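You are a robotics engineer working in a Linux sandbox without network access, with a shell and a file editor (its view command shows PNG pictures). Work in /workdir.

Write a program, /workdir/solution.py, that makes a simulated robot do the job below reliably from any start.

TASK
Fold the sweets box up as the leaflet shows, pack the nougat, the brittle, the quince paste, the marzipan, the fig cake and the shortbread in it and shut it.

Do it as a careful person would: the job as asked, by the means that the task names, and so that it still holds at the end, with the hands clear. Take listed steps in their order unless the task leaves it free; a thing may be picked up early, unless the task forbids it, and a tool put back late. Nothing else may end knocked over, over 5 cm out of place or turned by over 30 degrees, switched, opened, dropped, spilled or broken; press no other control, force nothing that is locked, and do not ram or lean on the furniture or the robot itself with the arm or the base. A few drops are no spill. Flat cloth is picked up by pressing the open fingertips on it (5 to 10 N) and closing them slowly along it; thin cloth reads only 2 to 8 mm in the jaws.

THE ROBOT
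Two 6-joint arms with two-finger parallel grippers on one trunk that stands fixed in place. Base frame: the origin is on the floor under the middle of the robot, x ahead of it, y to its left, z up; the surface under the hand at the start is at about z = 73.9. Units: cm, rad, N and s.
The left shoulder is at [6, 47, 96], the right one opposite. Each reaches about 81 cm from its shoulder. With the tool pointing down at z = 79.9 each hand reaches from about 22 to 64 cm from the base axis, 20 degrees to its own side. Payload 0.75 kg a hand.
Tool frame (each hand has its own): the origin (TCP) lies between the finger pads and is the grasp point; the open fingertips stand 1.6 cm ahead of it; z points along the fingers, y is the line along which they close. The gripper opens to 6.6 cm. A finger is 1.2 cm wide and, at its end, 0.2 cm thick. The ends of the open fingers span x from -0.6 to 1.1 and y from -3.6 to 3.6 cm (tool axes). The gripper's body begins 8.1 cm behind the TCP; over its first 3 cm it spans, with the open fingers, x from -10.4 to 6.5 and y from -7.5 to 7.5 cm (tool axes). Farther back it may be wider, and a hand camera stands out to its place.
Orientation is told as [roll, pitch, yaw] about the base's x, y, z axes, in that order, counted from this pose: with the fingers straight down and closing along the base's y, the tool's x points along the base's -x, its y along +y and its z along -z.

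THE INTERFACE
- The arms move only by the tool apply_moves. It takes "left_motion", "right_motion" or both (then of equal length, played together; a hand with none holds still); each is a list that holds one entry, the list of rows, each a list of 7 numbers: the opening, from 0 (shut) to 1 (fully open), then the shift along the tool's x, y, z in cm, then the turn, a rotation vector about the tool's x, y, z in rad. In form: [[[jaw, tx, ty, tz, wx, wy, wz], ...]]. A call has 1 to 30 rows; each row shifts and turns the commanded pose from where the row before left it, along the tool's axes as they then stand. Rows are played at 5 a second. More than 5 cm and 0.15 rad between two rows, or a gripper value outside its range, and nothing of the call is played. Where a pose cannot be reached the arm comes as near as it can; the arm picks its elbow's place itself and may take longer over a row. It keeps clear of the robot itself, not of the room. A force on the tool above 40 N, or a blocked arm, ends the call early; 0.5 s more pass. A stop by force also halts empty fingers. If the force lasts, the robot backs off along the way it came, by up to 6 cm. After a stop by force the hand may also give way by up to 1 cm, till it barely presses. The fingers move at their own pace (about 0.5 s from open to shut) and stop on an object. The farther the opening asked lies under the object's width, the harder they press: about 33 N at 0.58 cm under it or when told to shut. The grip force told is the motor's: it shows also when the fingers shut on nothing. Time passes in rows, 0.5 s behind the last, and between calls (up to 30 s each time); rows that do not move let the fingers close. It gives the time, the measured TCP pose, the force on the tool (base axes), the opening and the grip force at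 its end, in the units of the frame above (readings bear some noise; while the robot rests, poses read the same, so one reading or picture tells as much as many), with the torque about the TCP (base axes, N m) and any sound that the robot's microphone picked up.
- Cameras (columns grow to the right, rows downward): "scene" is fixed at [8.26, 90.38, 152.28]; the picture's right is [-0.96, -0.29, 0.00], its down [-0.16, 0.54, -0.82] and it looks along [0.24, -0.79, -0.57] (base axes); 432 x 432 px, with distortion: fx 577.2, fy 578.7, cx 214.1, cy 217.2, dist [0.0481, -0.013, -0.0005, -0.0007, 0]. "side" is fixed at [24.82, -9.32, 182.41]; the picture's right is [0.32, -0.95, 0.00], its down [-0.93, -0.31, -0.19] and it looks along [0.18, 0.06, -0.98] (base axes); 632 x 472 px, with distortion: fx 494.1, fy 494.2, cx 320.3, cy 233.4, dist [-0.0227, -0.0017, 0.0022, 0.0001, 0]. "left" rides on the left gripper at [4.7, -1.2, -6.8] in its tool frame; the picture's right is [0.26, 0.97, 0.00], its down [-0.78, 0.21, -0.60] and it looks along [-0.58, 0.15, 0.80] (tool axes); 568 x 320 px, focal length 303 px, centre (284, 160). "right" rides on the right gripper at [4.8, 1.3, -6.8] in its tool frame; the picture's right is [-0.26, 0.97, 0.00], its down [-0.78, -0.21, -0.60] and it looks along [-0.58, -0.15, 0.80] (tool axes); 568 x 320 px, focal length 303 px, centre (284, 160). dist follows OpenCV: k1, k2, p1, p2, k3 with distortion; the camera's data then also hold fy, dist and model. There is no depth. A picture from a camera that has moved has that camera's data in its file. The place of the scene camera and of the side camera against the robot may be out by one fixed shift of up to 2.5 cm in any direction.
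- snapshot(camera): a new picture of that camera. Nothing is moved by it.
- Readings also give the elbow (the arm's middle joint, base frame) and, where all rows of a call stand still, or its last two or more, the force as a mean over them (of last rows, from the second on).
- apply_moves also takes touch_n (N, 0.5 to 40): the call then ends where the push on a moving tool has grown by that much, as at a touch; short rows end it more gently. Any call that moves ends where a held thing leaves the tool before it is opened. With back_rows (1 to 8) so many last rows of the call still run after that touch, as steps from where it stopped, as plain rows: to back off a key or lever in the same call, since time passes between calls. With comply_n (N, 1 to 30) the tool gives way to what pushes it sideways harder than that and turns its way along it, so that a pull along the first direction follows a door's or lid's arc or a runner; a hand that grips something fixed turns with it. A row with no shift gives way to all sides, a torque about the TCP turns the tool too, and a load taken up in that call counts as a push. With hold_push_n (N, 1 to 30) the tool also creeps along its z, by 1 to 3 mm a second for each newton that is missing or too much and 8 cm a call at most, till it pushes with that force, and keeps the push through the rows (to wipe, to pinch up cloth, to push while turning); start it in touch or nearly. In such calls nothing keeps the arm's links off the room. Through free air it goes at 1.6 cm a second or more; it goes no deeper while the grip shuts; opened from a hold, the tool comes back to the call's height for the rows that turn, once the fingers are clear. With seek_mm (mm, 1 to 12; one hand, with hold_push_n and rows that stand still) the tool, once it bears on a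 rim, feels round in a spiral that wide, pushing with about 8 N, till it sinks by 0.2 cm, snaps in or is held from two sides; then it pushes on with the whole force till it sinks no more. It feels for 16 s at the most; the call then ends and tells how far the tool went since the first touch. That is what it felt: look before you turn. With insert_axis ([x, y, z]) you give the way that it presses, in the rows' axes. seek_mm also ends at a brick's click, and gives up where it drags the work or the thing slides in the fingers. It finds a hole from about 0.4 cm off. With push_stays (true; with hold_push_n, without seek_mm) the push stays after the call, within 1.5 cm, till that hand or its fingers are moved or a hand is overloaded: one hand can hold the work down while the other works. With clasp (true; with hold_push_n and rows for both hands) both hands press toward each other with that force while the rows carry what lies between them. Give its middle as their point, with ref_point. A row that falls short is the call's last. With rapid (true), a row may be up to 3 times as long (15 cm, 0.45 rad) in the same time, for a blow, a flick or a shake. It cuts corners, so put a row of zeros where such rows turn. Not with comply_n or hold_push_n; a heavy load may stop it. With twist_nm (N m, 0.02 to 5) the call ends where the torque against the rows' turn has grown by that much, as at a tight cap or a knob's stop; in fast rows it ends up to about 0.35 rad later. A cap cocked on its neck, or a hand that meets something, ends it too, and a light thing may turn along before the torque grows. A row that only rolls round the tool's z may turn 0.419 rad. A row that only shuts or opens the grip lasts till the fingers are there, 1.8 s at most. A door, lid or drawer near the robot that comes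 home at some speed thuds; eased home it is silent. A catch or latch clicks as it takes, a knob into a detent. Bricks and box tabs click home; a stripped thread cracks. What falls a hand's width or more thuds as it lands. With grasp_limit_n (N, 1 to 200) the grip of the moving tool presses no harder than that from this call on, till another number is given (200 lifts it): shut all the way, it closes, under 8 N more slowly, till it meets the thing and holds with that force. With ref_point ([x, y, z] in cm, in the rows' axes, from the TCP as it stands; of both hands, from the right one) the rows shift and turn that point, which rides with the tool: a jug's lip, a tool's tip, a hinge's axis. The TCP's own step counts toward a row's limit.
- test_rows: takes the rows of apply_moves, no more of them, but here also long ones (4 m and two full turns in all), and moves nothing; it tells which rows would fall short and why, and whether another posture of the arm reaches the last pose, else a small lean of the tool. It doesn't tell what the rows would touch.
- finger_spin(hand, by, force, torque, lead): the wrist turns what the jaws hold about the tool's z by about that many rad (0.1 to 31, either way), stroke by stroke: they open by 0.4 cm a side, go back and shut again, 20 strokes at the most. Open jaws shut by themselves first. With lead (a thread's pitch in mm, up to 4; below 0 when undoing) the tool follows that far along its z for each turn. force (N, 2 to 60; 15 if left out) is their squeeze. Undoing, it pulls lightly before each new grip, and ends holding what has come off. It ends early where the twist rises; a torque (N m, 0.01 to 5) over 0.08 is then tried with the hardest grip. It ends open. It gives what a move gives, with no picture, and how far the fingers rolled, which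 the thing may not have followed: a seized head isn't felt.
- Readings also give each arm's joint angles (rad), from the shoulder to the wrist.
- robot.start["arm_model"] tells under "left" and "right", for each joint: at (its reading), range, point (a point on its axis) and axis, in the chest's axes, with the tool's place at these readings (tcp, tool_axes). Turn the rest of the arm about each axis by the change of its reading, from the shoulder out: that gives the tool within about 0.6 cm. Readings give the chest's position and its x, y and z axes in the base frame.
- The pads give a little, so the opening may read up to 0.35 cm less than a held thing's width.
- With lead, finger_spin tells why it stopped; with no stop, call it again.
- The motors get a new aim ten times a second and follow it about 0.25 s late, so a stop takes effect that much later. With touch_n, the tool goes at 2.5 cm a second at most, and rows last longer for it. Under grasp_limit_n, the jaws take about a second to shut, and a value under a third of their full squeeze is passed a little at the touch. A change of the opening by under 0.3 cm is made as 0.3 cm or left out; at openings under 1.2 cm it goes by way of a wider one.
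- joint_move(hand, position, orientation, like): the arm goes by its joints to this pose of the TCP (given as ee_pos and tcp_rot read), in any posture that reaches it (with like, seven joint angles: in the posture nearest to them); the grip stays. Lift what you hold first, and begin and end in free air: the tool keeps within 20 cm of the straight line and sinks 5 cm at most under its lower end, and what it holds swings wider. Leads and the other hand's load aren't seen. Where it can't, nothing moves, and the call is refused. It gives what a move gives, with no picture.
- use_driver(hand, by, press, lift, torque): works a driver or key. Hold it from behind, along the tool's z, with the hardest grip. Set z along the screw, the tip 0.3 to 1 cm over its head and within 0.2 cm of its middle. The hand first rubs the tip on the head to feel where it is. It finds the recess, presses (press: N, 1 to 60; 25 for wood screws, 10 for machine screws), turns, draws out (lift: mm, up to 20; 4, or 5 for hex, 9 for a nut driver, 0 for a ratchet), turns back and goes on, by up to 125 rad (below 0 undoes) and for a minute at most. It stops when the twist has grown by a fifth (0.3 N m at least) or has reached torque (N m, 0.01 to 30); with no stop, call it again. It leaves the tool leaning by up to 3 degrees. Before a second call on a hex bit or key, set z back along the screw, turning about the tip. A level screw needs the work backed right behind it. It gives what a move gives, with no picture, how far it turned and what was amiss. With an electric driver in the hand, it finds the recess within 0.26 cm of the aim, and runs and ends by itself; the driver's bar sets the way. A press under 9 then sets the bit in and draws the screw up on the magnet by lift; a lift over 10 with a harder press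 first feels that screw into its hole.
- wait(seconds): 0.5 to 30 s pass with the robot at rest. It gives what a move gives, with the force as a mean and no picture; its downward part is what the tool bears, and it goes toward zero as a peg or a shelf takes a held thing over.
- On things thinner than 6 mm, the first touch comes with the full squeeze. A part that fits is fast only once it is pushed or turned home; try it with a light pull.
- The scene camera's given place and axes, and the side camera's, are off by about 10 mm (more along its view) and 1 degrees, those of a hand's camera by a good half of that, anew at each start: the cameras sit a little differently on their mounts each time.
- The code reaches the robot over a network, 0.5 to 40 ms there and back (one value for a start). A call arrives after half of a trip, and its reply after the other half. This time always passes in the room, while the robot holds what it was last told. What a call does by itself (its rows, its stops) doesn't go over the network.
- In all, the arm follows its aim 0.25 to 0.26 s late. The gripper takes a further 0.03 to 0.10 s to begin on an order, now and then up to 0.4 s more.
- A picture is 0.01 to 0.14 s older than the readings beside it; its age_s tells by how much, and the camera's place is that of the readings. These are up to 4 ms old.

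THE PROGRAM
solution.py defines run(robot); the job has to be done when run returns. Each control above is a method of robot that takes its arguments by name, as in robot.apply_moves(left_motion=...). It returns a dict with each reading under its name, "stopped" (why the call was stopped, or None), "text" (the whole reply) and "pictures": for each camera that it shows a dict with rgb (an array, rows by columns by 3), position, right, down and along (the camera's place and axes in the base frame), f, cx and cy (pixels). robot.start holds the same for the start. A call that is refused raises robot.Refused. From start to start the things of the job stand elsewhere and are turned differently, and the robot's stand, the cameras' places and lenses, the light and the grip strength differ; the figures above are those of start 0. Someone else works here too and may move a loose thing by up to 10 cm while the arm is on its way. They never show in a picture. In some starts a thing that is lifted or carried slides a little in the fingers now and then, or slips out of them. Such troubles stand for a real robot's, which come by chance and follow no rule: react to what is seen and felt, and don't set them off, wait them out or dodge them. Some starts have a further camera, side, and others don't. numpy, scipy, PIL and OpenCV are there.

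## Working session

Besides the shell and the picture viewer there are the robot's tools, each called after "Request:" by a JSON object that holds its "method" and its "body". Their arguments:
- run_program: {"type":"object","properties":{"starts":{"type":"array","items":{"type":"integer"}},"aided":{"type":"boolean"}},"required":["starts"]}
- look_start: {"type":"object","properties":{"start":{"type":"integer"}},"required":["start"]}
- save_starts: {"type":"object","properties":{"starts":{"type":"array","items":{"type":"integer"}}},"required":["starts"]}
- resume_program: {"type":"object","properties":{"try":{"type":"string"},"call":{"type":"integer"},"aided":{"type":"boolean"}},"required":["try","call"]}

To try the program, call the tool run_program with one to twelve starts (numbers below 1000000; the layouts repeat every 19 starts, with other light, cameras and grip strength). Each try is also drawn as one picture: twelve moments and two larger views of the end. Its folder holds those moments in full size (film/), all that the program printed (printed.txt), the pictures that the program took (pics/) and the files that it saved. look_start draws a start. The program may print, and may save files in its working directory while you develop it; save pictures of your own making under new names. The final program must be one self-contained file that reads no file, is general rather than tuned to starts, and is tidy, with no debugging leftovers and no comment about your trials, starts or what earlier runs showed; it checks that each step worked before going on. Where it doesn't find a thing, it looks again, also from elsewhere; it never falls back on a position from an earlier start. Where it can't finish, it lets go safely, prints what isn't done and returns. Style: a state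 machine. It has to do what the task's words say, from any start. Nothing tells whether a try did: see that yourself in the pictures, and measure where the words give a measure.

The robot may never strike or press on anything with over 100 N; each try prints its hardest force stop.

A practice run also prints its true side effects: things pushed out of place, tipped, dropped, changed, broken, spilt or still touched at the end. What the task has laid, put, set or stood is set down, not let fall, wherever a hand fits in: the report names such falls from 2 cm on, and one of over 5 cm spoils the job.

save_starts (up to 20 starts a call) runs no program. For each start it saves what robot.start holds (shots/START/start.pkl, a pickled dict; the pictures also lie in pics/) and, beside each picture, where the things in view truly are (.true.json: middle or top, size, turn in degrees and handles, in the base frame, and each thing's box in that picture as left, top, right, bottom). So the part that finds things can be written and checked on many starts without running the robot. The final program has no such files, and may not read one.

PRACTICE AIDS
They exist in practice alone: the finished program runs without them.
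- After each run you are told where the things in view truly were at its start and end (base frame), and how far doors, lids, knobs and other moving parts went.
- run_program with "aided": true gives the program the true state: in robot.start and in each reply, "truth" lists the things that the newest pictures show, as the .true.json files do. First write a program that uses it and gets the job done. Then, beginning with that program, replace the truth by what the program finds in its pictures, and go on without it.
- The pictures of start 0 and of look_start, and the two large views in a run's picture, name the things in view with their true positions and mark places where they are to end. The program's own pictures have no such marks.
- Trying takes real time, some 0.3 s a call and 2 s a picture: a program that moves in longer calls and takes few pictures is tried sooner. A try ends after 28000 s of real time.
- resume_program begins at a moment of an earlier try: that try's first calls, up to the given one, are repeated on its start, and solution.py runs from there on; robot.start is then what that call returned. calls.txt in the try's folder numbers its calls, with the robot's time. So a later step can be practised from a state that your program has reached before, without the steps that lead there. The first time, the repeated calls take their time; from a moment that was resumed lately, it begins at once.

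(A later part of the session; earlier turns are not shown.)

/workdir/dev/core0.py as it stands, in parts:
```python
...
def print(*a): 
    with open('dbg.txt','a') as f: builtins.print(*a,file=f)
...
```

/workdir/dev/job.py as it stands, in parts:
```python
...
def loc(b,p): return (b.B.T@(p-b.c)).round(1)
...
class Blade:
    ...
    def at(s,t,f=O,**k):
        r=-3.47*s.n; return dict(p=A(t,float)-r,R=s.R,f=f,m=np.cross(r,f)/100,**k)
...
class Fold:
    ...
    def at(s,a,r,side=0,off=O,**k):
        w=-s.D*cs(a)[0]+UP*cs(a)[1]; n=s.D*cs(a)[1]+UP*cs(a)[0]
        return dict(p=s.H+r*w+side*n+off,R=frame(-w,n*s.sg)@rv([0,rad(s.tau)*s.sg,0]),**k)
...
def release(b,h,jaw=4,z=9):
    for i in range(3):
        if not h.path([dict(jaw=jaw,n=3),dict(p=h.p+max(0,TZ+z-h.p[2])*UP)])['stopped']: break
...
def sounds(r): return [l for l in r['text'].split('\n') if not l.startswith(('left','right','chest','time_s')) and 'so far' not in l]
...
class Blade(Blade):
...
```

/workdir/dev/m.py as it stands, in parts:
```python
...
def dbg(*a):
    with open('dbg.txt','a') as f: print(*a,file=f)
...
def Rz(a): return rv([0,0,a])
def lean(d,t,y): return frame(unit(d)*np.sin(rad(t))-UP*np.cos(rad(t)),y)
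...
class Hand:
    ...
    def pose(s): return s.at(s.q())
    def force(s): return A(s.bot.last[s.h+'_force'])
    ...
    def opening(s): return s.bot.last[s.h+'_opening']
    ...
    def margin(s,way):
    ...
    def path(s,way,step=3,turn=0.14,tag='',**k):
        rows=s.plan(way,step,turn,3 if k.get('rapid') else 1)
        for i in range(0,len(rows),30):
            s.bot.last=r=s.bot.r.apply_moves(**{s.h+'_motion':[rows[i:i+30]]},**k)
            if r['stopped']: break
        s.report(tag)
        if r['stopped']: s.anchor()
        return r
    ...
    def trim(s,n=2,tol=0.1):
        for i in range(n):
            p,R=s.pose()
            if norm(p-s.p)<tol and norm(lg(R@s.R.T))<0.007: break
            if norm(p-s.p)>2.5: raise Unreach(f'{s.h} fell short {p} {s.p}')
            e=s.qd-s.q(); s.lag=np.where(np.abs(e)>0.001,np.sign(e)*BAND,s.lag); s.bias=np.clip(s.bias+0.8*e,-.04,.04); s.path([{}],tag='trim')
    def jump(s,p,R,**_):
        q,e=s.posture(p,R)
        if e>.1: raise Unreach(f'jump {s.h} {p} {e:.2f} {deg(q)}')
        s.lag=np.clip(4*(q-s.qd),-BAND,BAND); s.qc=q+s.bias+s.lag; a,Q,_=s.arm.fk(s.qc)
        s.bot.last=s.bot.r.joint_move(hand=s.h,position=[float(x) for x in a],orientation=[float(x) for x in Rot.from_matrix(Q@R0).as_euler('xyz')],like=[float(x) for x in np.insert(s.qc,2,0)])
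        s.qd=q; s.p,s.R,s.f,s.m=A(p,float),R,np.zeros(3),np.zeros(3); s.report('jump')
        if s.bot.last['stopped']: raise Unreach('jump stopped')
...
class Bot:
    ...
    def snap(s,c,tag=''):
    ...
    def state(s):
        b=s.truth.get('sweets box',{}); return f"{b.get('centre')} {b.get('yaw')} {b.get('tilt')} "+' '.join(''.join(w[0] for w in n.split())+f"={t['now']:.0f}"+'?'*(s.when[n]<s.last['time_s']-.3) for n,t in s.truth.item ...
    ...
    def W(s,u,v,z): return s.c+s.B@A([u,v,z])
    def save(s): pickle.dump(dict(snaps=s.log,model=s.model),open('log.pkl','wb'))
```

Request:
{"method": "resume_program", "body": {"try": "064_start17", "call": 368, "aided": true}}

```text
start 17: the program ran to its end; ended at 476 s after 55 calls; force stops 0; side effects: none; picture: runs/067_start17/film.png
truly, at the start (base frame, cm): sweets box middle [41.2, -15.1, 74.0], turned -179.0 degrees; nougat middle [28.4, 10.8, 74.8], turned 5.0 degrees; sweets box inside top [41.2, -15.3, 74.2], turned -179.0 degrees; brittle middle [29.3, 21.3, 74.8], turned -24.0 degrees; quince paste middle [39.0, 9.9, 74.8], turned -4.0 degrees; marzipan middle [40.4, 23.0, 74.8], turned -30.0 degrees; fig cake middle [56.7, 9.2, 74.8], turned 20.0 degrees; shortbread middle [48.5, 11.5, 74.8], turned 36.0 degrees; sweets box inner wall middle [40.9, 3.0, 74.0], turned to 0.0 degrees (shut 90.0, open 0.0); sweets box right side middle [28.6, -15.4, 74.0], turned to 0.0 degrees (shut 90.0, open 0.0); sweets box wall top middle [40.9, 0.3, 74.0], turned to -0.0 degrees (shut 90.0, open 0.0); sweets box right front ear middle [28.4, -2.6, 74.0], turned to -0.0 degrees (shut 90.0, open 0.0); sweets box front wall middle [41.0, -2.5, 74.0], turned to -0.0 degrees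 (shut 90.0, open 0.0); sweets box right back ear middle [28.8, -27.9, 74.0], turned to 0.0 degrees (shut 90.0, open 0.0); sweets box back wall middle [41.4, -27.8, 74.0], turned to -0.0 degrees (shut 90.0, open 0.0); sweets box left side middle [53.8, -14.9, 74.0], turned to 0.0 degrees (shut 90.0, open 0.0)
truly, at the end (base frame, cm): sweets box middle [34.2, -13.8, 74.1], turned 180.0 degrees; nougat middle [28.4, 10.8, 74.8], turned 5.0 degrees; sweets box inside top [34.2, -14.0, 74.2], turned 180.0 degrees; brittle middle [29.3, 21.3, 74.8], turned -24.0 degrees; quince paste middle [39.0, 9.9, 74.8], turned -4.0 degrees; marzipan middle [40.4, 23.0, 74.8], turned -30.0 degrees; fig cake middle [56.7, 9.2, 74.8], turned 20.0 degrees; shortbread middle [48.5, 11.5, 74.8], turned 36.0 degrees; sweets box inner wall middle [34.3, -2.7, 79.6], turned to 75.8 degrees (shut 90.0, open 0.0); sweets box wall top middle [34.3, -0.6, 78.3], turned to 27.4 degrees (shut 90.0, open 0.0); sweets box front wall middle [34.3, -2.2, 76.0], turned to 51.9 degrees (shut 90.0, open 0.0); sweets box right front ear middle [26.6, -3.6, 77.0], turned to 83.3 degrees (shut 90.0, open 0.0); sweets box left front ear middle [41.9, -3.6, 76.9], turned to 81.5 degrees (shut 90.0, open 0.0); sweets box right back ear middle [26.3, -24.0, 76.9], turned to 81.2 degrees (shut 90.0, open 0.0); sweets box right side middle [23.6, -13.8, 76.5], turned to 80.2 degrees (shut 90.0, open 0.0); sweets box left back ear middle [42.0, -24.3, 76.9], turned to 77.2 degrees (shut 90.0, open 0.0)
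truly, parts that move: sweets box inner wall turns from 90 (shut) to 0 (open) degrees: 0 at the start, 0 to 124 on the way, 75.8 at the end; sweets box right side turns from 90 (shut) to 0 (open) degrees: 0 at the start, 0 to 87.7 on the way, 80.2 at the end; sweets box wall top turns from 90 (shut) to 0 (open) degrees: -0 at the start, -0 to 57.9 on the way, 27.4 at the end; sweets box right front ear turns from 90 (shut) to 0 (open) degrees: -0 at the start, -0 to 93.9 on the way, 83.3 at the end; sweets box front wall turns from 90 (shut) to 0 (open) degrees: -0 at the start, -0 to 90.6 on the way, 51.9 at the end; sweets box right back ear turns from 90 (shut) to 0 (open) degrees: 0 at the start, 0 to 81.2 on the way, 81.2 at the end; sweets box back wall turns from 90 (shut) to 0 (open) degrees: -0 at the start, -0 to -0 on the way, 0 at the end; sweets box left side turns from 90 (shut) to 0 (open) degrees: 0 at the start, 0 to 77.9 on the way, 77.9 at the end
up,low [5.5 9. ] [10.3  4.2] [6. 2.] 6.59 0.1 fw=82 wt=2 iw=76 rs=78 ls=78? rfe=88 lfe=88 []
up,low [7.  7.2] [10.2  4.1] [1. 2.] 4.21 0.0 fw=83 wt=1 iw=76 rs=78 ls=78? rfe=88 lfe=88 []
up,low [6.8 5.8] [10.4  4.5] [5. 8.] 3.66 1.4 fw=85 wt=3 iw=92 rs=78 ls=78? rfe=89 lfe=93 []
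up,low [6.7 5.7] [10.5  4.7] [ 1. 12.] 3.71 2.8 fw=87 wt=3 iw=94 rs=79 ls=78? rfe=91 lfe=95 []
up,low [6.6 5.4] [10.5  4.8] [ 0. 15.] 3.73 2.7 fw=88 wt=3 iw=96 rs=80 ls=78? rfe=93 lfe=97 []
up,low [6.6 5.2] [10.5  4.9] [ 1. 15.] 3.74 3.0 fw=90 wt=3 iw=99 rs=81 ls=78? rfe=94 lfe=98 []
up,low [7.2 3.5] [11.1  3.4] [2. 6.] 3.71 1.9 fw=90 wt=10 iw=123 rs=84 ls=78? rfe=90 lfe=90 []
up,low [7.4 2.9] [10.4  2.8] [-4. 16.] 2.78 4.7 fw=90 wt=21 iw=122 rs=85 ls=78? rfe=90 lfe=90? []
up,low [7.8 1.6] [10.8  1.5] [-11.  11.] 2.78 4.3 fw=90 wt=35 iw=124 rs=87 ls=78? rfe=90 lfe=90? []
up,low [8.2 0.2] [11.1  0.2] [-4. 15.] 2.7 1.8 fw=90 wt=44 iw=124 rs=87 ls=78? rfe=90 lfe=90? []
up,low [8.1 0.3] [10.4  0.3] [5. 1.] 2.1 1.6 fw=90 wt=43 iw=123 rs=87 ls=78? rfe=90 lfe=90? []
up,low [9.2 0.2] [10.2  0.3] [-7. -6.] 0.83 24.9 fw=91 wt=58 iw=122 rs=88 ls=78? rfe=90 lfe=90? []
released [34.3, -13.7, 74.0] 180.0 0 iw=76 rfe=83 wt=27 fw=52 rs=80 lfe=90? rbe=81 lbe=77 ls=78?
[34.2, -13.8, 74.1] 180.0 0 iw=76 rfe=83 wt=27 fw=52 rs=80 lfe=82 rbe=81 lbe=77 ls=78?
```

```bash
cd /workdir; tail -14 runs/067_start17/calls.txt; cat >> dev/job.py <<'E'
def fstate(b,r=None):
    b.snap('left'); b.snap('right'); t=b.truth
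    print(*[f"{h.h[0]} {loc(b,h.pose()[0])} {h.force().round()}" for h in (b.L,b.R)],b.L.opening(),*[''.join(w[0] for w in n.split())+f"={t[n]['now']:.0f}"+'?'*(b.when[n]<b.last['time_s']-.3) for n in ('front wall','wall top','inner wall','right side','left side','right front ear','left front ear') if n in t],[s[:80] for s in sounds(r)] if r else '')
E
cat > solution.py <<'E'
import sys,time; sys.path.insert(0,'/workdir/dev')
from job import *
def run(robot):
    b=Bot(robot,17); b.snap('scene'); b.snap('right'); h=b.L; R=b.R; V=b.B[:,1]; U=b.B[:,0]
    try:
        p=h.p.copy()
        fstate(b,h.path([dict(jaw=1.4,n=2),dict(p=p+3*UP,n=3),dict(jaw=0,n=4)]))
        fstate(b,h.path([dict(p=p+2*UP,f=-8*UP,n=3)])); fstate(b,h.path([dict(p=p+1.2*UP,f=-14*UP,n=3)]))
        fstate(b,h.path([dict(p=p+1.2*UP,f=O,n=3)]))
        R.path([dict(p=R.p+8*UP,n=3)]); Q=lean(V*.94-U*.34,42,U); Q=Q if Q[:,0]@V>0 else Q@Rz(np.pi); t=b.W(6,9.6,5.7)
        R.jump(t+3*UP-2*V,Q); R.path([dict(p=t+1.5*UP)]); R.trim(); fstate(b)
        for P in (10,20,28): fstate(b,R.path([dict(p=t,f=-P*UP,n=3)]))
        fstate(b,R.path([dict(f=O,n=2),dict(p=t+5*UP-8*V)])); release(b,h,4,10); fstate(b)
    except (Unreach,robot.Refused) as e: print('FAIL',e)
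    finally: b.snap('scene'); b.snap('right'); print(b.state()); b.save()
E
python3 dev/fake.py 067_start17 -5 | cut -c1-120
```

```text
410 468.8 s snapshot
411 468.8 s snapshot
412 469.9 s apply_moves
413 470.0 s snapshot
414 470.0 s snapshot
415 472.2 s apply_moves
416 472.2 s snapshot
417 472.2 s snapshot
418 472.3 s snapshot
419 474.2 s apply_moves
420 474.3 s snapshot
421 475.6 s apply_moves
422 475.6 s snapshot
423 475.7 s snapshot
l [-3.3  9.4  4.1] [ 1. -7. -6.] r [-2.  -2.5  0.5] [-2.  0. 19.] 0.19 fw=91 wt=58 iw=122 rs=88 ls=78 rfe=90 lfe=90 ['']
l [-3.9 10.6  0.3] [ 1. -7. -6.] r [-2.  -2.5  0.5] [-2.  0. 19.] 0.19 fw=91 wt=58 iw=122 rs=88 ls=78 rfe=90 lfe=90 ['']
l [-4.1 11.1 -1.3] [ 1. -7. -6.] r [-2.  -2.5  0.5] [-2.  0. 19.] 0.19 fw=91 wt=58 iw=122 rs=88 ls=78 rfe=90 lfe=90 ['']
l [-3.6 10.   0.6] [ 1. -7. -6.] r [-2.  -2.5  0.5] [-2.  0. 19.] 0.19 fw=91 wt=58 iw=122 rs=88 ls=78 rfe=90 lfe=90 ['']
l [-3.6 10.   0.6] [ 1. -7. -6.] r [6.1 9.7 6.8] [-2.  0. 19.] 0.19 fw=91 wt=58 iw=122 rs=88 ls=78 rfe=90 lfe=90 
l [-3.6 10.   0.6] [ 1. -7. -6.] r [5.7 7.6 2.7] [-2.  0. 19.] 0.19 fw=91 wt=58 iw=122 rs=88 ls=78 rfe=90 lfe=90 ['']
l [-3.6 10.   0.6] [ 1. -7. -6.] r [5.4 5.4 0.3] [-2.  0. 19.] 0.19 fw=91 wt=58 iw=122 rs=88 ls=78 rfe=90 lfe=90 ['']
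l [-3.6 10.   0.6] [ 1. -7. -6.] r [ 5.3  3.6 -1.4] [-2.  0. 19.] 0.19 fw=91 wt=58 iw=122 rs=88 ls=78 rfe=90 lfe=90 ['']
l [-3.6 10.   0.6] [ 1. -7. -6.] r [ 5.9  1.5 11. ] [-2.  0. 19.] 0.19 fw=91 wt=58 iw=122 rs=88 ls=78 rfe=90 lfe=90 ['']
l [-3.4  9.5 10.8] [ 1. -7. -6.] r [ 5.9  1.5 11. ] [-2.  0. 19.] 4.0 fw=91 wt=58 iw=122 rs=88 ls=78 rfe=90 lfe=90 
[34.3, -13.7, 74.0] 180.0 0 iw=122 rfe=90 wt=58 fw=91 rs=88 lfe=90 rbe=81 lbe=77 ls=78
sim s 17.50000000000017
```

Request:
{"method": "resume_program", "body": {"try": "067_start17", "call": 415, "aided": true}}

```text
start 17: the program ran to its end; ended at 492 s after 38 calls; force stops 0; side effects: none; picture: runs/068_start17/film.png
truly, at the start (base frame, cm): sweets box middle [41.2, -15.1, 74.0], turned -179.0 degrees; nougat middle [28.4, 10.8, 74.8], turned 5.0 degrees; sweets box inside top [41.2, -15.3, 74.2], turned -179.0 degrees; brittle middle [29.3, 21.3, 74.8], turned -24.0 degrees; quince paste middle [39.0, 9.9, 74.8], turned -4.0 degrees; marzipan middle [40.4, 23.0, 74.8], turned -30.0 degrees; fig cake middle [56.7, 9.2, 74.8], turned 20.0 degrees; shortbread middle [48.5, 11.5, 74.8], turned 36.0 degrees; sweets box inner wall middle [40.9, 3.0, 74.0], turned to 0.0 degrees (shut 90.0, open 0.0); sweets box right side middle [28.6, -15.4, 74.0], turned to 0.0 degrees (shut 90.0, open 0.0); sweets box wall top middle [40.9, 0.3, 74.0], turned to -0.0 degrees (shut 90.0, open 0.0); sweets box right front ear middle [28.4, -2.6, 74.0], turned to -0.0 degrees (shut 90.0, open 0.0); sweets box front wall middle [41.0, -2.5, 74.0], turned to -0.0 degrees (shut 90.0, open 0.0); sweets box right back ear middle [28.8, -27.9, 74.0], turned to 0.0 degrees (shut 90.0, open 0.0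); sweets box back wall middle [41.4, -27.8, 74.0], turned to -0.0 degrees (shut 90.0, open 0.0); sweets box left side middle [53.8, -14.9, 74.0], turned to 0.0 degrees (shut 90.0, open 0.0)
truly, at the end (base frame, cm): sweets box middle [34.5, -13.2, 74.1], turned 179.0 degrees; nougat middle [28.4, 10.8, 74.8], turned 5.0 degrees; sweets box inside top [34.5, -13.3, 74.2], turned 179.0 degrees; brittle middle [29.3, 21.3, 74.8], turned -24.0 degrees; quince paste middle [39.0, 9.9, 74.8], turned -4.0 degrees; marzipan middle [40.4, 23.0, 74.8], turned -30.0 degrees; fig cake middle [56.7, 9.2, 74.8], turned 20.0 degrees; shortbread middle [48.5, 11.5, 74.8], turned 36.0 degrees; sweets box inner wall middle [34.7, -2.3, 79.4], turned to 75.9 degrees (shut 90.0, open 0.0); sweets box wall top middle [34.7, 0.0, 78.3], turned to 33.3 degrees (shut 90.0, open 0.0); sweets box right front ear middle [27.0, -2.9, 77.0], turned to 83.3 degrees (shut 90.0, open 0.0); sweets box left side middle [45.0, -13.3, 76.5], turned to 80.9 degrees (shut 90.0, open 0.0); sweets box front wall middle [34.7, -1.5, 76.0], turned to 52.2 degrees (shut 90.0, open 0.0); sweets box left front ear middle [42.3, -3.1, 76.9], turned to 81.6 degrees (shut 90.0, open 0.0); sweets box left back ear middle [42.2, -23.7, 76.9], turned to 77.2 degrees (shut 90.0, open 0.0); sweets box right side middle [23.9, -13.0, 76.5], turned to 80.2 degrees (shut 90.0, open 0.0)
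truly, parts that move: sweets box inner wall turns from 90 (shut) to 0 (open) degrees: 0 at the start, 0 to 124 on the way, 75.9 at the end; sweets box right side turns from 90 (shut) to 0 (open) degrees: 0 at the start, 0 to 87.9 on the way, 80.2 at the end; sweets box wall top turns from 90 (shut) to 0 (open) degrees: -0 at the start, -0 to 59.4 on the way, 33.3 at the end; sweets box right front ear turns from 90 (shut) to 0 (open) degrees: -0 at the start, -0 to 93.9 on the way, 83.3 at the end; sweets box front wall turns from 90 (shut) to 0 (open) degrees: -0 at the start, -0 to 90.6 on the way, 52.2 at the end; sweets box right back ear turns from 90 (shut) to 0 (open) degrees: 0 at the start, 0 to 81.2 on the way, 81.2 at the end; sweets box back wall turns from 90 (shut) to 0 (open) degrees: -0 at the start, -0 to 0.2 on the way, -0 at the end; sweets box left side turns from 90 (shut) to 0 (open) degrees: 0 at the start, 0 to 87.9 on the way, 80.9 at the end
l [-3.3  9.7  2.6] [  6. -18.  -6.] r [-2.  -2.5  0.5] [-0.  1. 17.] 0.8 fw=91 wt=57 iw=122 rs=88 rfe=90 lfe=90? []
l [-3.4  9.7  2.5] [-2. -2.  4.] r [-2.  -2.5  0.5] [-0.  3. 15.] 0.8 fw=91 wt=58 iw=121 rs=88 rfe=90 lfe=90? []
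l [-3.4  9.7  2.5] [-2. -1. 21.] r [-2.  -2.5  0.5] [ 0.  3. 15.] 0.8 fw=90 wt=59 iw=120 rs=88 rfe=90 lfe=90? []
l [-3.3  9.7  2.5] [-7.  8.  8.] r [-2.  -2.5  0.5] [-1.  1. 16.] 0.8 fw=90 wt=59 iw=120 rs=88 rfe=90 lfe=90? []
l [-3.4  9.6  2.5] [-4.  5.  8.] r [5.8 9.7 7.1] [ 4.  3. -4.] 0.8 fw=90 wt=59 iw=120 rs=88 ls=88 rfe=90 lfe=90 
l [-3.4  9.7  2.5] [-3.  5.  7.] r [5.6 8.  3.6] [ 1. -0.  2.] 0.8 fw=90 wt=59 iw=120 rs=88 ls=88 rfe=90 lfe=90 []
l [-3.4  9.7  2.5] [-3.  6.  6.] r [5.4 5.8 1.2] [-1. -1.  1.] 0.8 fw=90 wt=59 iw=120 rs=88 ls=88 rfe=90 lfe=90 []
l [-3.4  9.7  2.5] [-4.  4.  6.] r [5.3 5.1 0.5] [ 3.  6. 12.] 0.8 fw=90 wt=59 iw=120 rs=88 ls=88 rfe=90 lfe=90 []
l [-3.3  9.6  2.5] [-3.  4.  7.] r [ 5.8  1.9 10.8] [ 5.  2. -3.] 0.8 fw=90 wt=59 iw=120 rs=88 ls=88 rfe=90 lfe=90 []
l [-3.1  9.7 10.2] [ 0. -1. -4.] r [ 5.7  1.4 10.8] [ 4.  4. -3.] 4.0 fw=52 wt=33 iw=76 rs=80 ls=81 rfe=83 lfe=82 
[34.5, -13.2, 74.1] 179.0 0 fw=52 iw=76 rfe=83 wt=33 rbe=81? rs=80 lfe=82 lbe=77 ls=81
```

```bash
cd /workdir; tail -12 runs/068_start17/calls.txt; cat >> dev/job.py <<'E'
def thumb(b,u=6,v=11.2,lam=58):
    h=b.R; V=b.B[:,1]; K=Blade(h,V,lam,0); t=b.W(u,v,5.2)
    K.R=max((K.R,K.R@Rz(np.pi)),key=lambda R:h.margin([dict(p=t,R=R)])-R[0,0]*.2); dbg('x',K.R[:,0])
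    h.jump(**K.at(t+4*UP-3*V)); h.path([K.at(t+1.8*UP)]); h.trim(); fstate(b,h.path([K.at(t,n=3),K.at(t,-4*UP,n=2)]))
    for P in (12,20,27): fstate(b,h.path([K.at(t,-P*UP,n=3)]))
    return K,t
E
cat > solution.py <<'E'
import sys,time; sys.path.insert(0,'/workdir/dev')
from job import *
def run(robot):
    b=Bot(robot,17); b.snap('scene'); b.snap('right'); h=b.L; R=b.R; V=b.B[:,1]; U=b.B[:,0]; h.jaw=0
    try:
        K,t=thumb(b)
        fstate(b,h.path([dict(jaw=1.3,n=3)])); fstate(b,h.path([dict(jaw=0,n=3)]))
        fstate(b,R.path([K.at(t,n=3),K.at(t+4*UP-5*V)])); release(b,h,4,10); fstate(b)
    except (Unreach,robot.Refused) as e: print('FAIL',e)
    finally: b.snap('scene'); b.snap('right'); print(b.state()); b.save()
E
python3 dev/fake.py 068_start17 -5 | cut -c1-120; grep "^x" /tmp/fake/dbg.txt
```

```text
442 486.1 s snapshot
443 487.2 s apply_moves
444 487.3 s snapshot
445 487.3 s snapshot
446 489.5 s apply_moves
447 489.5 s snapshot
448 489.5 s snapshot
449 491.5 s apply_moves
450 491.5 s snapshot
451 491.6 s snapshot
452 491.6 s snapshot
453 491.6 s snapshot
l [-3.4  9.6  2.5] [-3.  4.  7.] r [ 5.5 10.8  3.9] [ 5.  2. -3.] 0.8 fw=90 wt=59 iw=120 rs=88 ls=88 rfe=90 lfe=90 ['']
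l [-3.4  9.6  2.5] [-3.  4.  7.] r [4.6 9.7 1.8] [ 5.  2. -3.] 0.8 fw=90 wt=59 iw=120 rs=88 ls=88 rfe=90 lfe=90 ['']
l [-3.4  9.6  2.5] [-3.  4.  7.] r [ 3.8  8.5 -0.1] [ 5.  2. -3.] 0.8 fw=90 wt=59 iw=120 rs=88 ls=88 rfe=90 lfe=90 ['']
l [-3.4  9.6  2.5] [-3.  4.  7.] r [ 3.2  7.3 -1.7] [ 5.  2. -3.] 0.8 fw=90 wt=59 iw=120 rs=88 ls=88 rfe=90 lfe=90 ['']
l [-3.4  9.6  2.5] [-3.  4.  7.] r [ 3.2  7.3 -1.7] [ 5.  2. -3.] 1.3 fw=90 wt=59 iw=120 rs=88 ls=88 rfe=90 lfe=90 ['']
l [-3.4  9.6  2.5] [-3.  4.  7.] r [ 3.2  7.3 -1.7] [ 5.  2. -3.] 0.19 fw=90 wt=59 iw=120 rs=88 ls=88 rfe=90 lfe=90 ['']
l [-3.4  9.6  2.5] [-3.  4.  7.] r [5.9 6.2 9.7] [ 5.  2. -3.] 0.19 fw=90 wt=59 iw=120 rs=88 ls=88 rfe=90 lfe=90 ['']
l [-3.3  9.4 10.8] [-3.  4.  7.] r [5.9 6.2 9.7] [ 5.  2. -3.] 4.0 fw=90 wt=59 iw=120 rs=88 ls=88 rfe=90 lfe=90 
[34.5, -13.7, 74.0] 180.0 0 fw=90 iw=120 rfe=90 wt=59 rbe=81 rs=88 lfe=90 lbe=77 ls=88
sim s 14.300000000000068
x [-1.  0.  0.]
```

```bash
cd /workdir; cat solution.py; wc -l dev/*.py; ls runs | tail -5
```

```text
import sys,time; sys.path.insert(0,'/workdir/dev')
from job import *
def run(robot):
    b=Bot(robot,17); b.snap('scene'); b.snap('right'); h=b.L; R=b.R; V=b.B[:,1]; U=b.B[:,0]; h.jaw=0
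    try:
        K,t=thumb(b)
        fstate(b,h.path([dict(jaw=1.3,n=3)])); fstate(b,h.path([dict(jaw=0,n=3)]))
        fstate(b,R.path([K.at(t,n=3),K.at(t+4*UP-5*V)])); release(b,h,4,10); fstate(b)
    except (Unreach,robot.Refused) as e: print('FAIL',e)
    finally: b.snap('scene'); b.snap('right'); print(b.state()); b.save()
   22 dev/armerr.py
   21 dev/armerr2.py
   88 dev/blankfit.py
   21 dev/camlib.py
   76 dev/core0.py
   76 dev/core1.py
   28 dev/fake.py
   62 dev/fingerfit.py
   19 dev/ident.py
  273 dev/job.py
  118 dev/job_old.py
   18 dev/layouts.py
  160 dev/m.py
   42 dev/probe.py
   18 dev/servo.py
   18 dev/sheet.py
   12 dev/show.py
   46 dev/steps.py
   13 dev/stub.py
 1131 total
064_start17
065_start17
066_start17
067_start17
068_start17
```

```bash
cd /workdir; cat dev/m.py
```

```text
import numpy as np, pickle, builtins
from scipy.spatial.transform import Rotation as Rot
np.set_printoptions(precision=2,suppress=True,linewidth=200,legacy='1.25')
A=np.array; rad=np.radians; deg=np.degrees; norm=np.linalg.norm
R0=np.diag([-1.,1,-1]); UP=A([0,0,1.]); TZ=73.9; IDX=[0,1,3,4,5,6]
TIP=A([0.33,0,1.51]); BAND=rad([.05,.65,.35,.22,.22,.25]); STIFF=A([50,300,250,9,40,10.])
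CAL={17:dict(right=[.44,.01,.09,-.68,-.43,1.92],left=[-1.11,1.33,-1.95,-.05,3.81,0]),14:dict(right=[.8,-.36,.89,-1.07,-1.79,-.52],left=[1.55,.72,-.93,-3.84,-.06,1.49])}
def dbg(*a):
    with open('dbg.txt','a') as f: print(*a,file=f)
def Rof(rpy): return Rot.from_euler('xyz',rpy).as_matrix()@R0
def rv(w):
    t=np.sqrt(w[0]**2+w[1]**2+w[2]**2)
    if t<1e-12: return np.eye(3)
    x,y,z=w[0]/t,w[1]/t,w[2]/t; K=A([[0,-z,y],[z,0,-x],[-y,x,0]]); return np.eye(3)+np.sin(t)*K+(1-np.cos(t))*K@K
def lg(R): return Rot.from_matrix(R).as_rotvec()
def unit(v): v=A(v,float); return v/norm(v)
def frame(z,y):
    z=unit(z); y=A(y,float); y=unit(y-z*(y@z)); return np.column_stack([np.cross(y,z),y,z])
def Rz(a): return rv([0,0,a])
def lean(d,t,y): return frame(unit(d)*np.sin(rad(t))-UP*np.cos(rad(t)),y)
def cs(a): return np.cos(rad(a)),np.sin(rad(a))
class Unreach(Exception): pass
class Arm:
    def __init__(s,m,chest=(0,0,96)):
        s.q0=A(m['at'])[IDX]; s.pt=A(m['point'])[IDX]+chest; s.ax=A([unit(a) for a in A(m['axis'])[IDX]]); s.rng=A(m['range'])[IDX]
        s.p0=A(m['tcp'])+chest; U,_,V=np.linalg.svd(A(m['tool_axes']).T); s.R0=U@V
    def fk(s,q):
        R=np.eye(3); t=np.zeros(3); ax=[]; pt=[]
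        for a,p,d in zip(s.ax,s.pt,q-s.q0):
            ax.append(R@a); pt.append(R@p+t); Q=rv(a*d); t=t+R@(p-Q@p); R=R@Q
        p=R@s.p0+t; ax=A(ax); pt=A(pt)
        return p,R@s.R0,np.vstack([np.cross(ax,p-pt).T,ax.T])
    def ik(s,p,R,q,calm=0):
        q=A(q,float); W=A([3,3,3,20,20,20]); q3=q[3]; D=np.diag([0,0,0,calm,0,0])
        for i in range(30):
            a,Q,J=s.fk(q); e=np.r_[p-a,lg(R@Q.T)]*W; J=J*W[:,None]
            d=np.linalg.solve(J.T@J+0.3*np.eye(6)+D,J.T@e+D[3]*(q3-q[3]))
            n=np.clip(q+d*min(1,0.5/(np.abs(d).max()+1e-9)),s.rng[:,0],s.rng[:,1]); d=n-q; q=n
            if np.abs(d).max()<3e-5: break
        return q,norm(e[:3])/3+max(0,norm(e[3:])-(1.5 if abs(q[4])<.4 else .3)*(calm>0))
class Hand:
    def __init__(s,bot,name,off):
        s.bot=bot; s.h=name; s.arm=Arm(bot.model[name]); s.off=rad(off); s.jaw=min(6.6,bot.last[name+'_opening']); s.anchor()
    def q(s):
        r=s.bot.last; return s.arm.ik(A(r[s.h+'_ee_pos']),Rof(r[s.h+'_tcp_rot']),A(r[s.h+'_joint angles'])[IDX])[0]
    def at(s,q): p,R,_=s.arm.fk(q+s.off); return p+R@TIP,R
    def pose(s): return s.at(s.q())
    def force(s): return A(s.bot.last[s.h+'_force'])
    def torque(s): return A(s.bot.last[s.h+'_torque'])
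    def opening(s): return s.bot.last[s.h+'_opening']
    def anchor(s):
        s.qd=s.q(); s.qc=s.qd.copy(); s.lag=np.zeros(6); s.bias=getattr(s,'bias',np.zeros(6)); s.p,s.R=s.at(s.qd); s.f=np.zeros(3); s.m=np.zeros(3)
    def solve(s,p,R,q,calm=5):
        q,e=s.arm.ik(p-R@TIP,R,q+s.off,calm); return q-s.off,e
    def posture(s,p,R):
        a=s.arm; d=p-21.6*R[:,2]-a.pt[1]; q=a.q0.copy(); q[:]=np.arctan2(d[1],d[0]),.4,1.3,0,0,0
        for i in range(20):
            t,Q,J=a.fk(q); J=(J[:3]+np.cross(J[3:].T,-20*Q[:,2]).T)[:,:3]; e=p-R@TIP-20*R[:,2]-(t-20*Q[:,2])
            dq=np.linalg.solve(J.T@J+4*np.eye(3),J.T@e); q[:3]=np.clip(q[:3]+np.clip(dq,-.4,.4),a.rng[:3,0],a.rng[:3,1])
        _,Q,J=a.fk(q); X,Y=J[3:,3],J[3:,4]; F=np.column_stack([X,Y,np.cross(X,Y)])
        q[3:]=Rot.from_matrix(F.T@R@Q.T@F).as_euler('XYX')*[1,1,np.sign(X@J[3:,5])]
        return s.solve(A(p,float),R,q-s.off,0)
    def margin(s,way):
        p,R=way[0]['p'],way[0]['R']; q,e=s.posture(p,R); m=.5; spin=0
        for w in way:
            d=lg(R.T@w['R']); n=int(norm(d)/.25)+1
            for t in np.arange(1,n+1)/n:
                if e>.1: return -10-e
                q3=q[3]; q,e=s.solve(p+t*(w['p']-p),R@rv(t*d),q); spin+=abs(q[3]-q3); m=min(m,(q-s.arm.rng[:,0]).min(),(s.arm.rng[:,1]-q).min())
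            p,R=w['p'],w['R']
        return m-.15*spin if e<.1 else -10-e
    def row(s,qc,big):
        a,Ra,_=s.arm.fk(s.qc); b,Rb,_=s.arm.fk(qc); s.qc=qc; d=Ra.T@(b-a); w=lg(Ra.T@Rb)
        n=int(max(1,np.ceil(norm(d)/4.9/big),np.ceil(norm(w)/0.149/big)))
        return [[float(x) for x in (np.clip(s.jaw/6.6,0,1),*(rv(-w*i/n)@d/n),*(w/n))] for i in range(n)]
    def plan(s,way,step=3,turn=0.14,big=1):
        rows=[]
        for w_ in way:
            p=A(w_.get('p',s.p),float); R=w_.get('R',s.R); f=A(w_.get('f',s.f),float); jaw=w_.get('jaw',s.jaw); w=lg(s.R.T@R); j0=s.jaw; m=A(w_.get('m',0*f if 'f' in w_ else s.m),float)
            n=int(max(w_.get('n',1),np.ceil(norm(p-s.p)/step-1e-6),np.ceil(norm(w)/turn-1e-6)))
            for t in np.arange(1,n+1)/n:
                q,e=s.solve(s.p+t*(p-s.p),s.R@rv(w*t),s.qd)
                if e>0.1: raise Unreach(f'{s.h} {s.p+t*(p-s.p)} {e:.2f} {deg(q)}')
                s.lag=np.clip(s.lag+4*(q-s.qd),-BAND,BAND); s.qd=q; J=s.arm.fk(q)[2]; s.jaw=j0+t*(jaw-j0) if w_.get('ramp') else jaw
                F=s.f+t*(f-s.f); M=s.m+t*(m-s.m)+np.cross(s.R@rv(w*t)@TIP,F)/100
                rows+=s.row(q+s.lag+s.bias+w_.get('dq',0)+(J[:3].T@F/100+J[3:].T@M)/STIFF,big)
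            s.p,s.R,s.f,s.m=p,R,f,m
        return rows
    def path(s,way,step=3,turn=0.14,tag='',**k):
        rows=s.plan(way,step,turn,3 if k.get('rapid') else 1)
        for i in range(0,len(rows),30):
            s.bot.last=r=s.bot.r.apply_moves(**{s.h+'_motion':[rows[i:i+30]]},**k)
            if r['stopped']: break
        s.report(tag)
        if r['stopped']: s.anchor()
        return r
    def report(s,tag):
        p,R=s.pose(); r=s.bot.last
        dbg(f"{r['time_s']:5.1f} {s.h[0]} {tag}",p.round(1),'e',(p-s.p).round(1),deg(lg(R@s.R.T)).round(1),'F',s.force().round(0),round(r[('left','right')[s.h=='left']+'_force'][2]),'j',s.opening(),r[s.h+'_finger_force'],*[l for l in r['text'].split('\n') if not l.startswith(('left','right','chest','time_s')) and 'so far' not in l])
    def tau(s):
        J=s.arm.fk(s.q())[2]; return J[:3].T@s.force()/100+J[3:].T@s.torque()
    def joints(s,qs,tag='',**k):
        s.bot.last=r=s.bot.r.apply_moves(**{s.h+'_motion':[sum((s.row(q,1) for q in qs),[])]},**k); s.report(tag)
        if r['stopped']: s.anchor()
        return r
    def go(s,tag='',**w): return s.path([w],tag=tag)
    def trim(s,n=2,tol=0.1):
        for i in range(n):
            p,R=s.pose()
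            if norm(p-s.p)<tol and norm(lg(R@s.R.T))<0.007: break
            if norm(p-s.p)>2.5: raise Unreach(f'{s.h} fell short {p} {s.p}')
            e=s.qd-s.q(); s.lag=np.where(np.abs(e)>0.001,np.sign(e)*BAND,s.lag); s.bias=np.clip(s.bias+0.8*e,-.04,.04); s.path([{}],tag='trim')
    def jump(s,p,R,**_):
        q,e=s.posture(p,R)
        if e>.1: raise Unreach(f'jump {s.h} {p} {e:.2f} {deg(q)}')
        s.lag=np.clip(4*(q-s.qd),-BAND,BAND); s.qc=q+s.bias+s.lag; a,Q,_=s.arm.fk(s.qc)
        s.bot.last=s.bot.r.joint_move(hand=s.h,position=[float(x) for x in a],orientation=[float(x) for x in Rot.from_matrix(Q@R0).as_euler('xyz')],like=[float(x) for x in np.insert(s.qc,2,0)])
        s.qd=q; s.p,s.R,s.f,s.m=A(p,float),R,np.zeros(3),np.zeros(3); s.report('jump')
        if s.bot.last['stopped']: raise Unreach('jump stopped')
    def rise(s,z=10,**k):
        s.path([dict(p=s.p+max(0,TZ+z-s.p[2])*UP,f=0*UP,**k)],grasp_limit_n=200)
    def hover(s,w,jaw,z=10):
        if s.p[2]<TZ+z-1 or abs(jaw-s.jaw)>.1: s.rise(z,jaw=jaw)
        s.jump(w['p']*[1,1,0]+(TZ+z)*UP,w['R'])
PIV={'right side':(-10.15,-.15),'left side':(10.15,-.15),'front wall':(0,10.15),'back wall':(0,-10.15)}
class Bot:
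    def __init__(s,robot,start):
        s.r=robot; s.last=robot.start; s.log=[]; s.truth={}
        s.model=pickle.load(open(f'/workdir/shots/{start}/start.pkl','rb'))['arm_model']
        s.L=Hand(s,'left',CAL[start]['left']); s.R=Hand(s,'right',CAL[start]['right'])
    def snap(s,c,tag=''):
        r=s.r.snapshot(camera=c); T={t['name'].replace('sweets box ',''):t for t in r.get('truth',[])}; s.truth.update(T); s.seen=T; s.when={**getattr(s,'when',{}),**{n:s.last['time_s'] for n in T}}
        s.log.append(dict(tag=tag,cam=c,pic=r['pictures'][c],read={k:v for k,v in s.last.items() if k not in('pictures','text')},truth=T))
        b=T.get('sweets box')
        if b:
            a=rad(b['yaw']-180); ax=[t['axis'] for n,t in T.items() if n in('front wall','wall top','inner wall')]
            if 'lid' in T and abs(T['lid']['now'])<3 and abs(T.get('back wall',{}).get('now',0))<3: d=A(b['centre'])-T['lid']['centre']; a=np.arctan2(-d[0],d[1])
            s.B=Rz(a); s.c=A([*b['centre'][:2],TZ])
        dbg('     snap',len(s.log)-1,c,tag,s.state())
    def state(s):
        b=s.truth.get('sweets box',{}); return f"{b.get('centre')} {b.get('yaw')} {b.get('tilt')} "+' '.join(''.join(w[0] for w in n.split())+f"={t['now']:.0f}"+'?'*(s.when[n]<s.last['time_s']-.3) for n,t in s.truth.items() if abs(t.get('now',0))>0.7)
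    def ang(s,name,cam='right'):
        for c in (cam,'scene','left'):
            s.snap(c,name)
            if name in s.seen: break
        return s.truth.get(name,{}).get('now')
    def both(s,wl,wr,tag='',**k):
        L,R=[],[]
        for a,b in zip(wl,wr):
            L+=s.L.plan([a]); R+=s.R.plan([b])
            for rows,h in ((L,s.L),(R,s.R)): rows+=[[h.jaw/6.6]+[0.]*6]*(max(len(L),len(R))-len(rows))
        for i in range(0,len(L),30):
            s.last=r=s.r.apply_moves(left_motion=[L[i:i+30]],right_motion=[R[i:i+30]],**k)
            if r['stopped']: break
        for h in (s.L,s.R):
            h.report(tag)
            if r['stopped']: h.anchor()
        return r
    def W(s,u,v,z): return s.c+s.B@A([u,v,z])
    def save(s): pickle.dump(dict(snaps=s.log,model=s.model),open('log.pkl','wb'))
```

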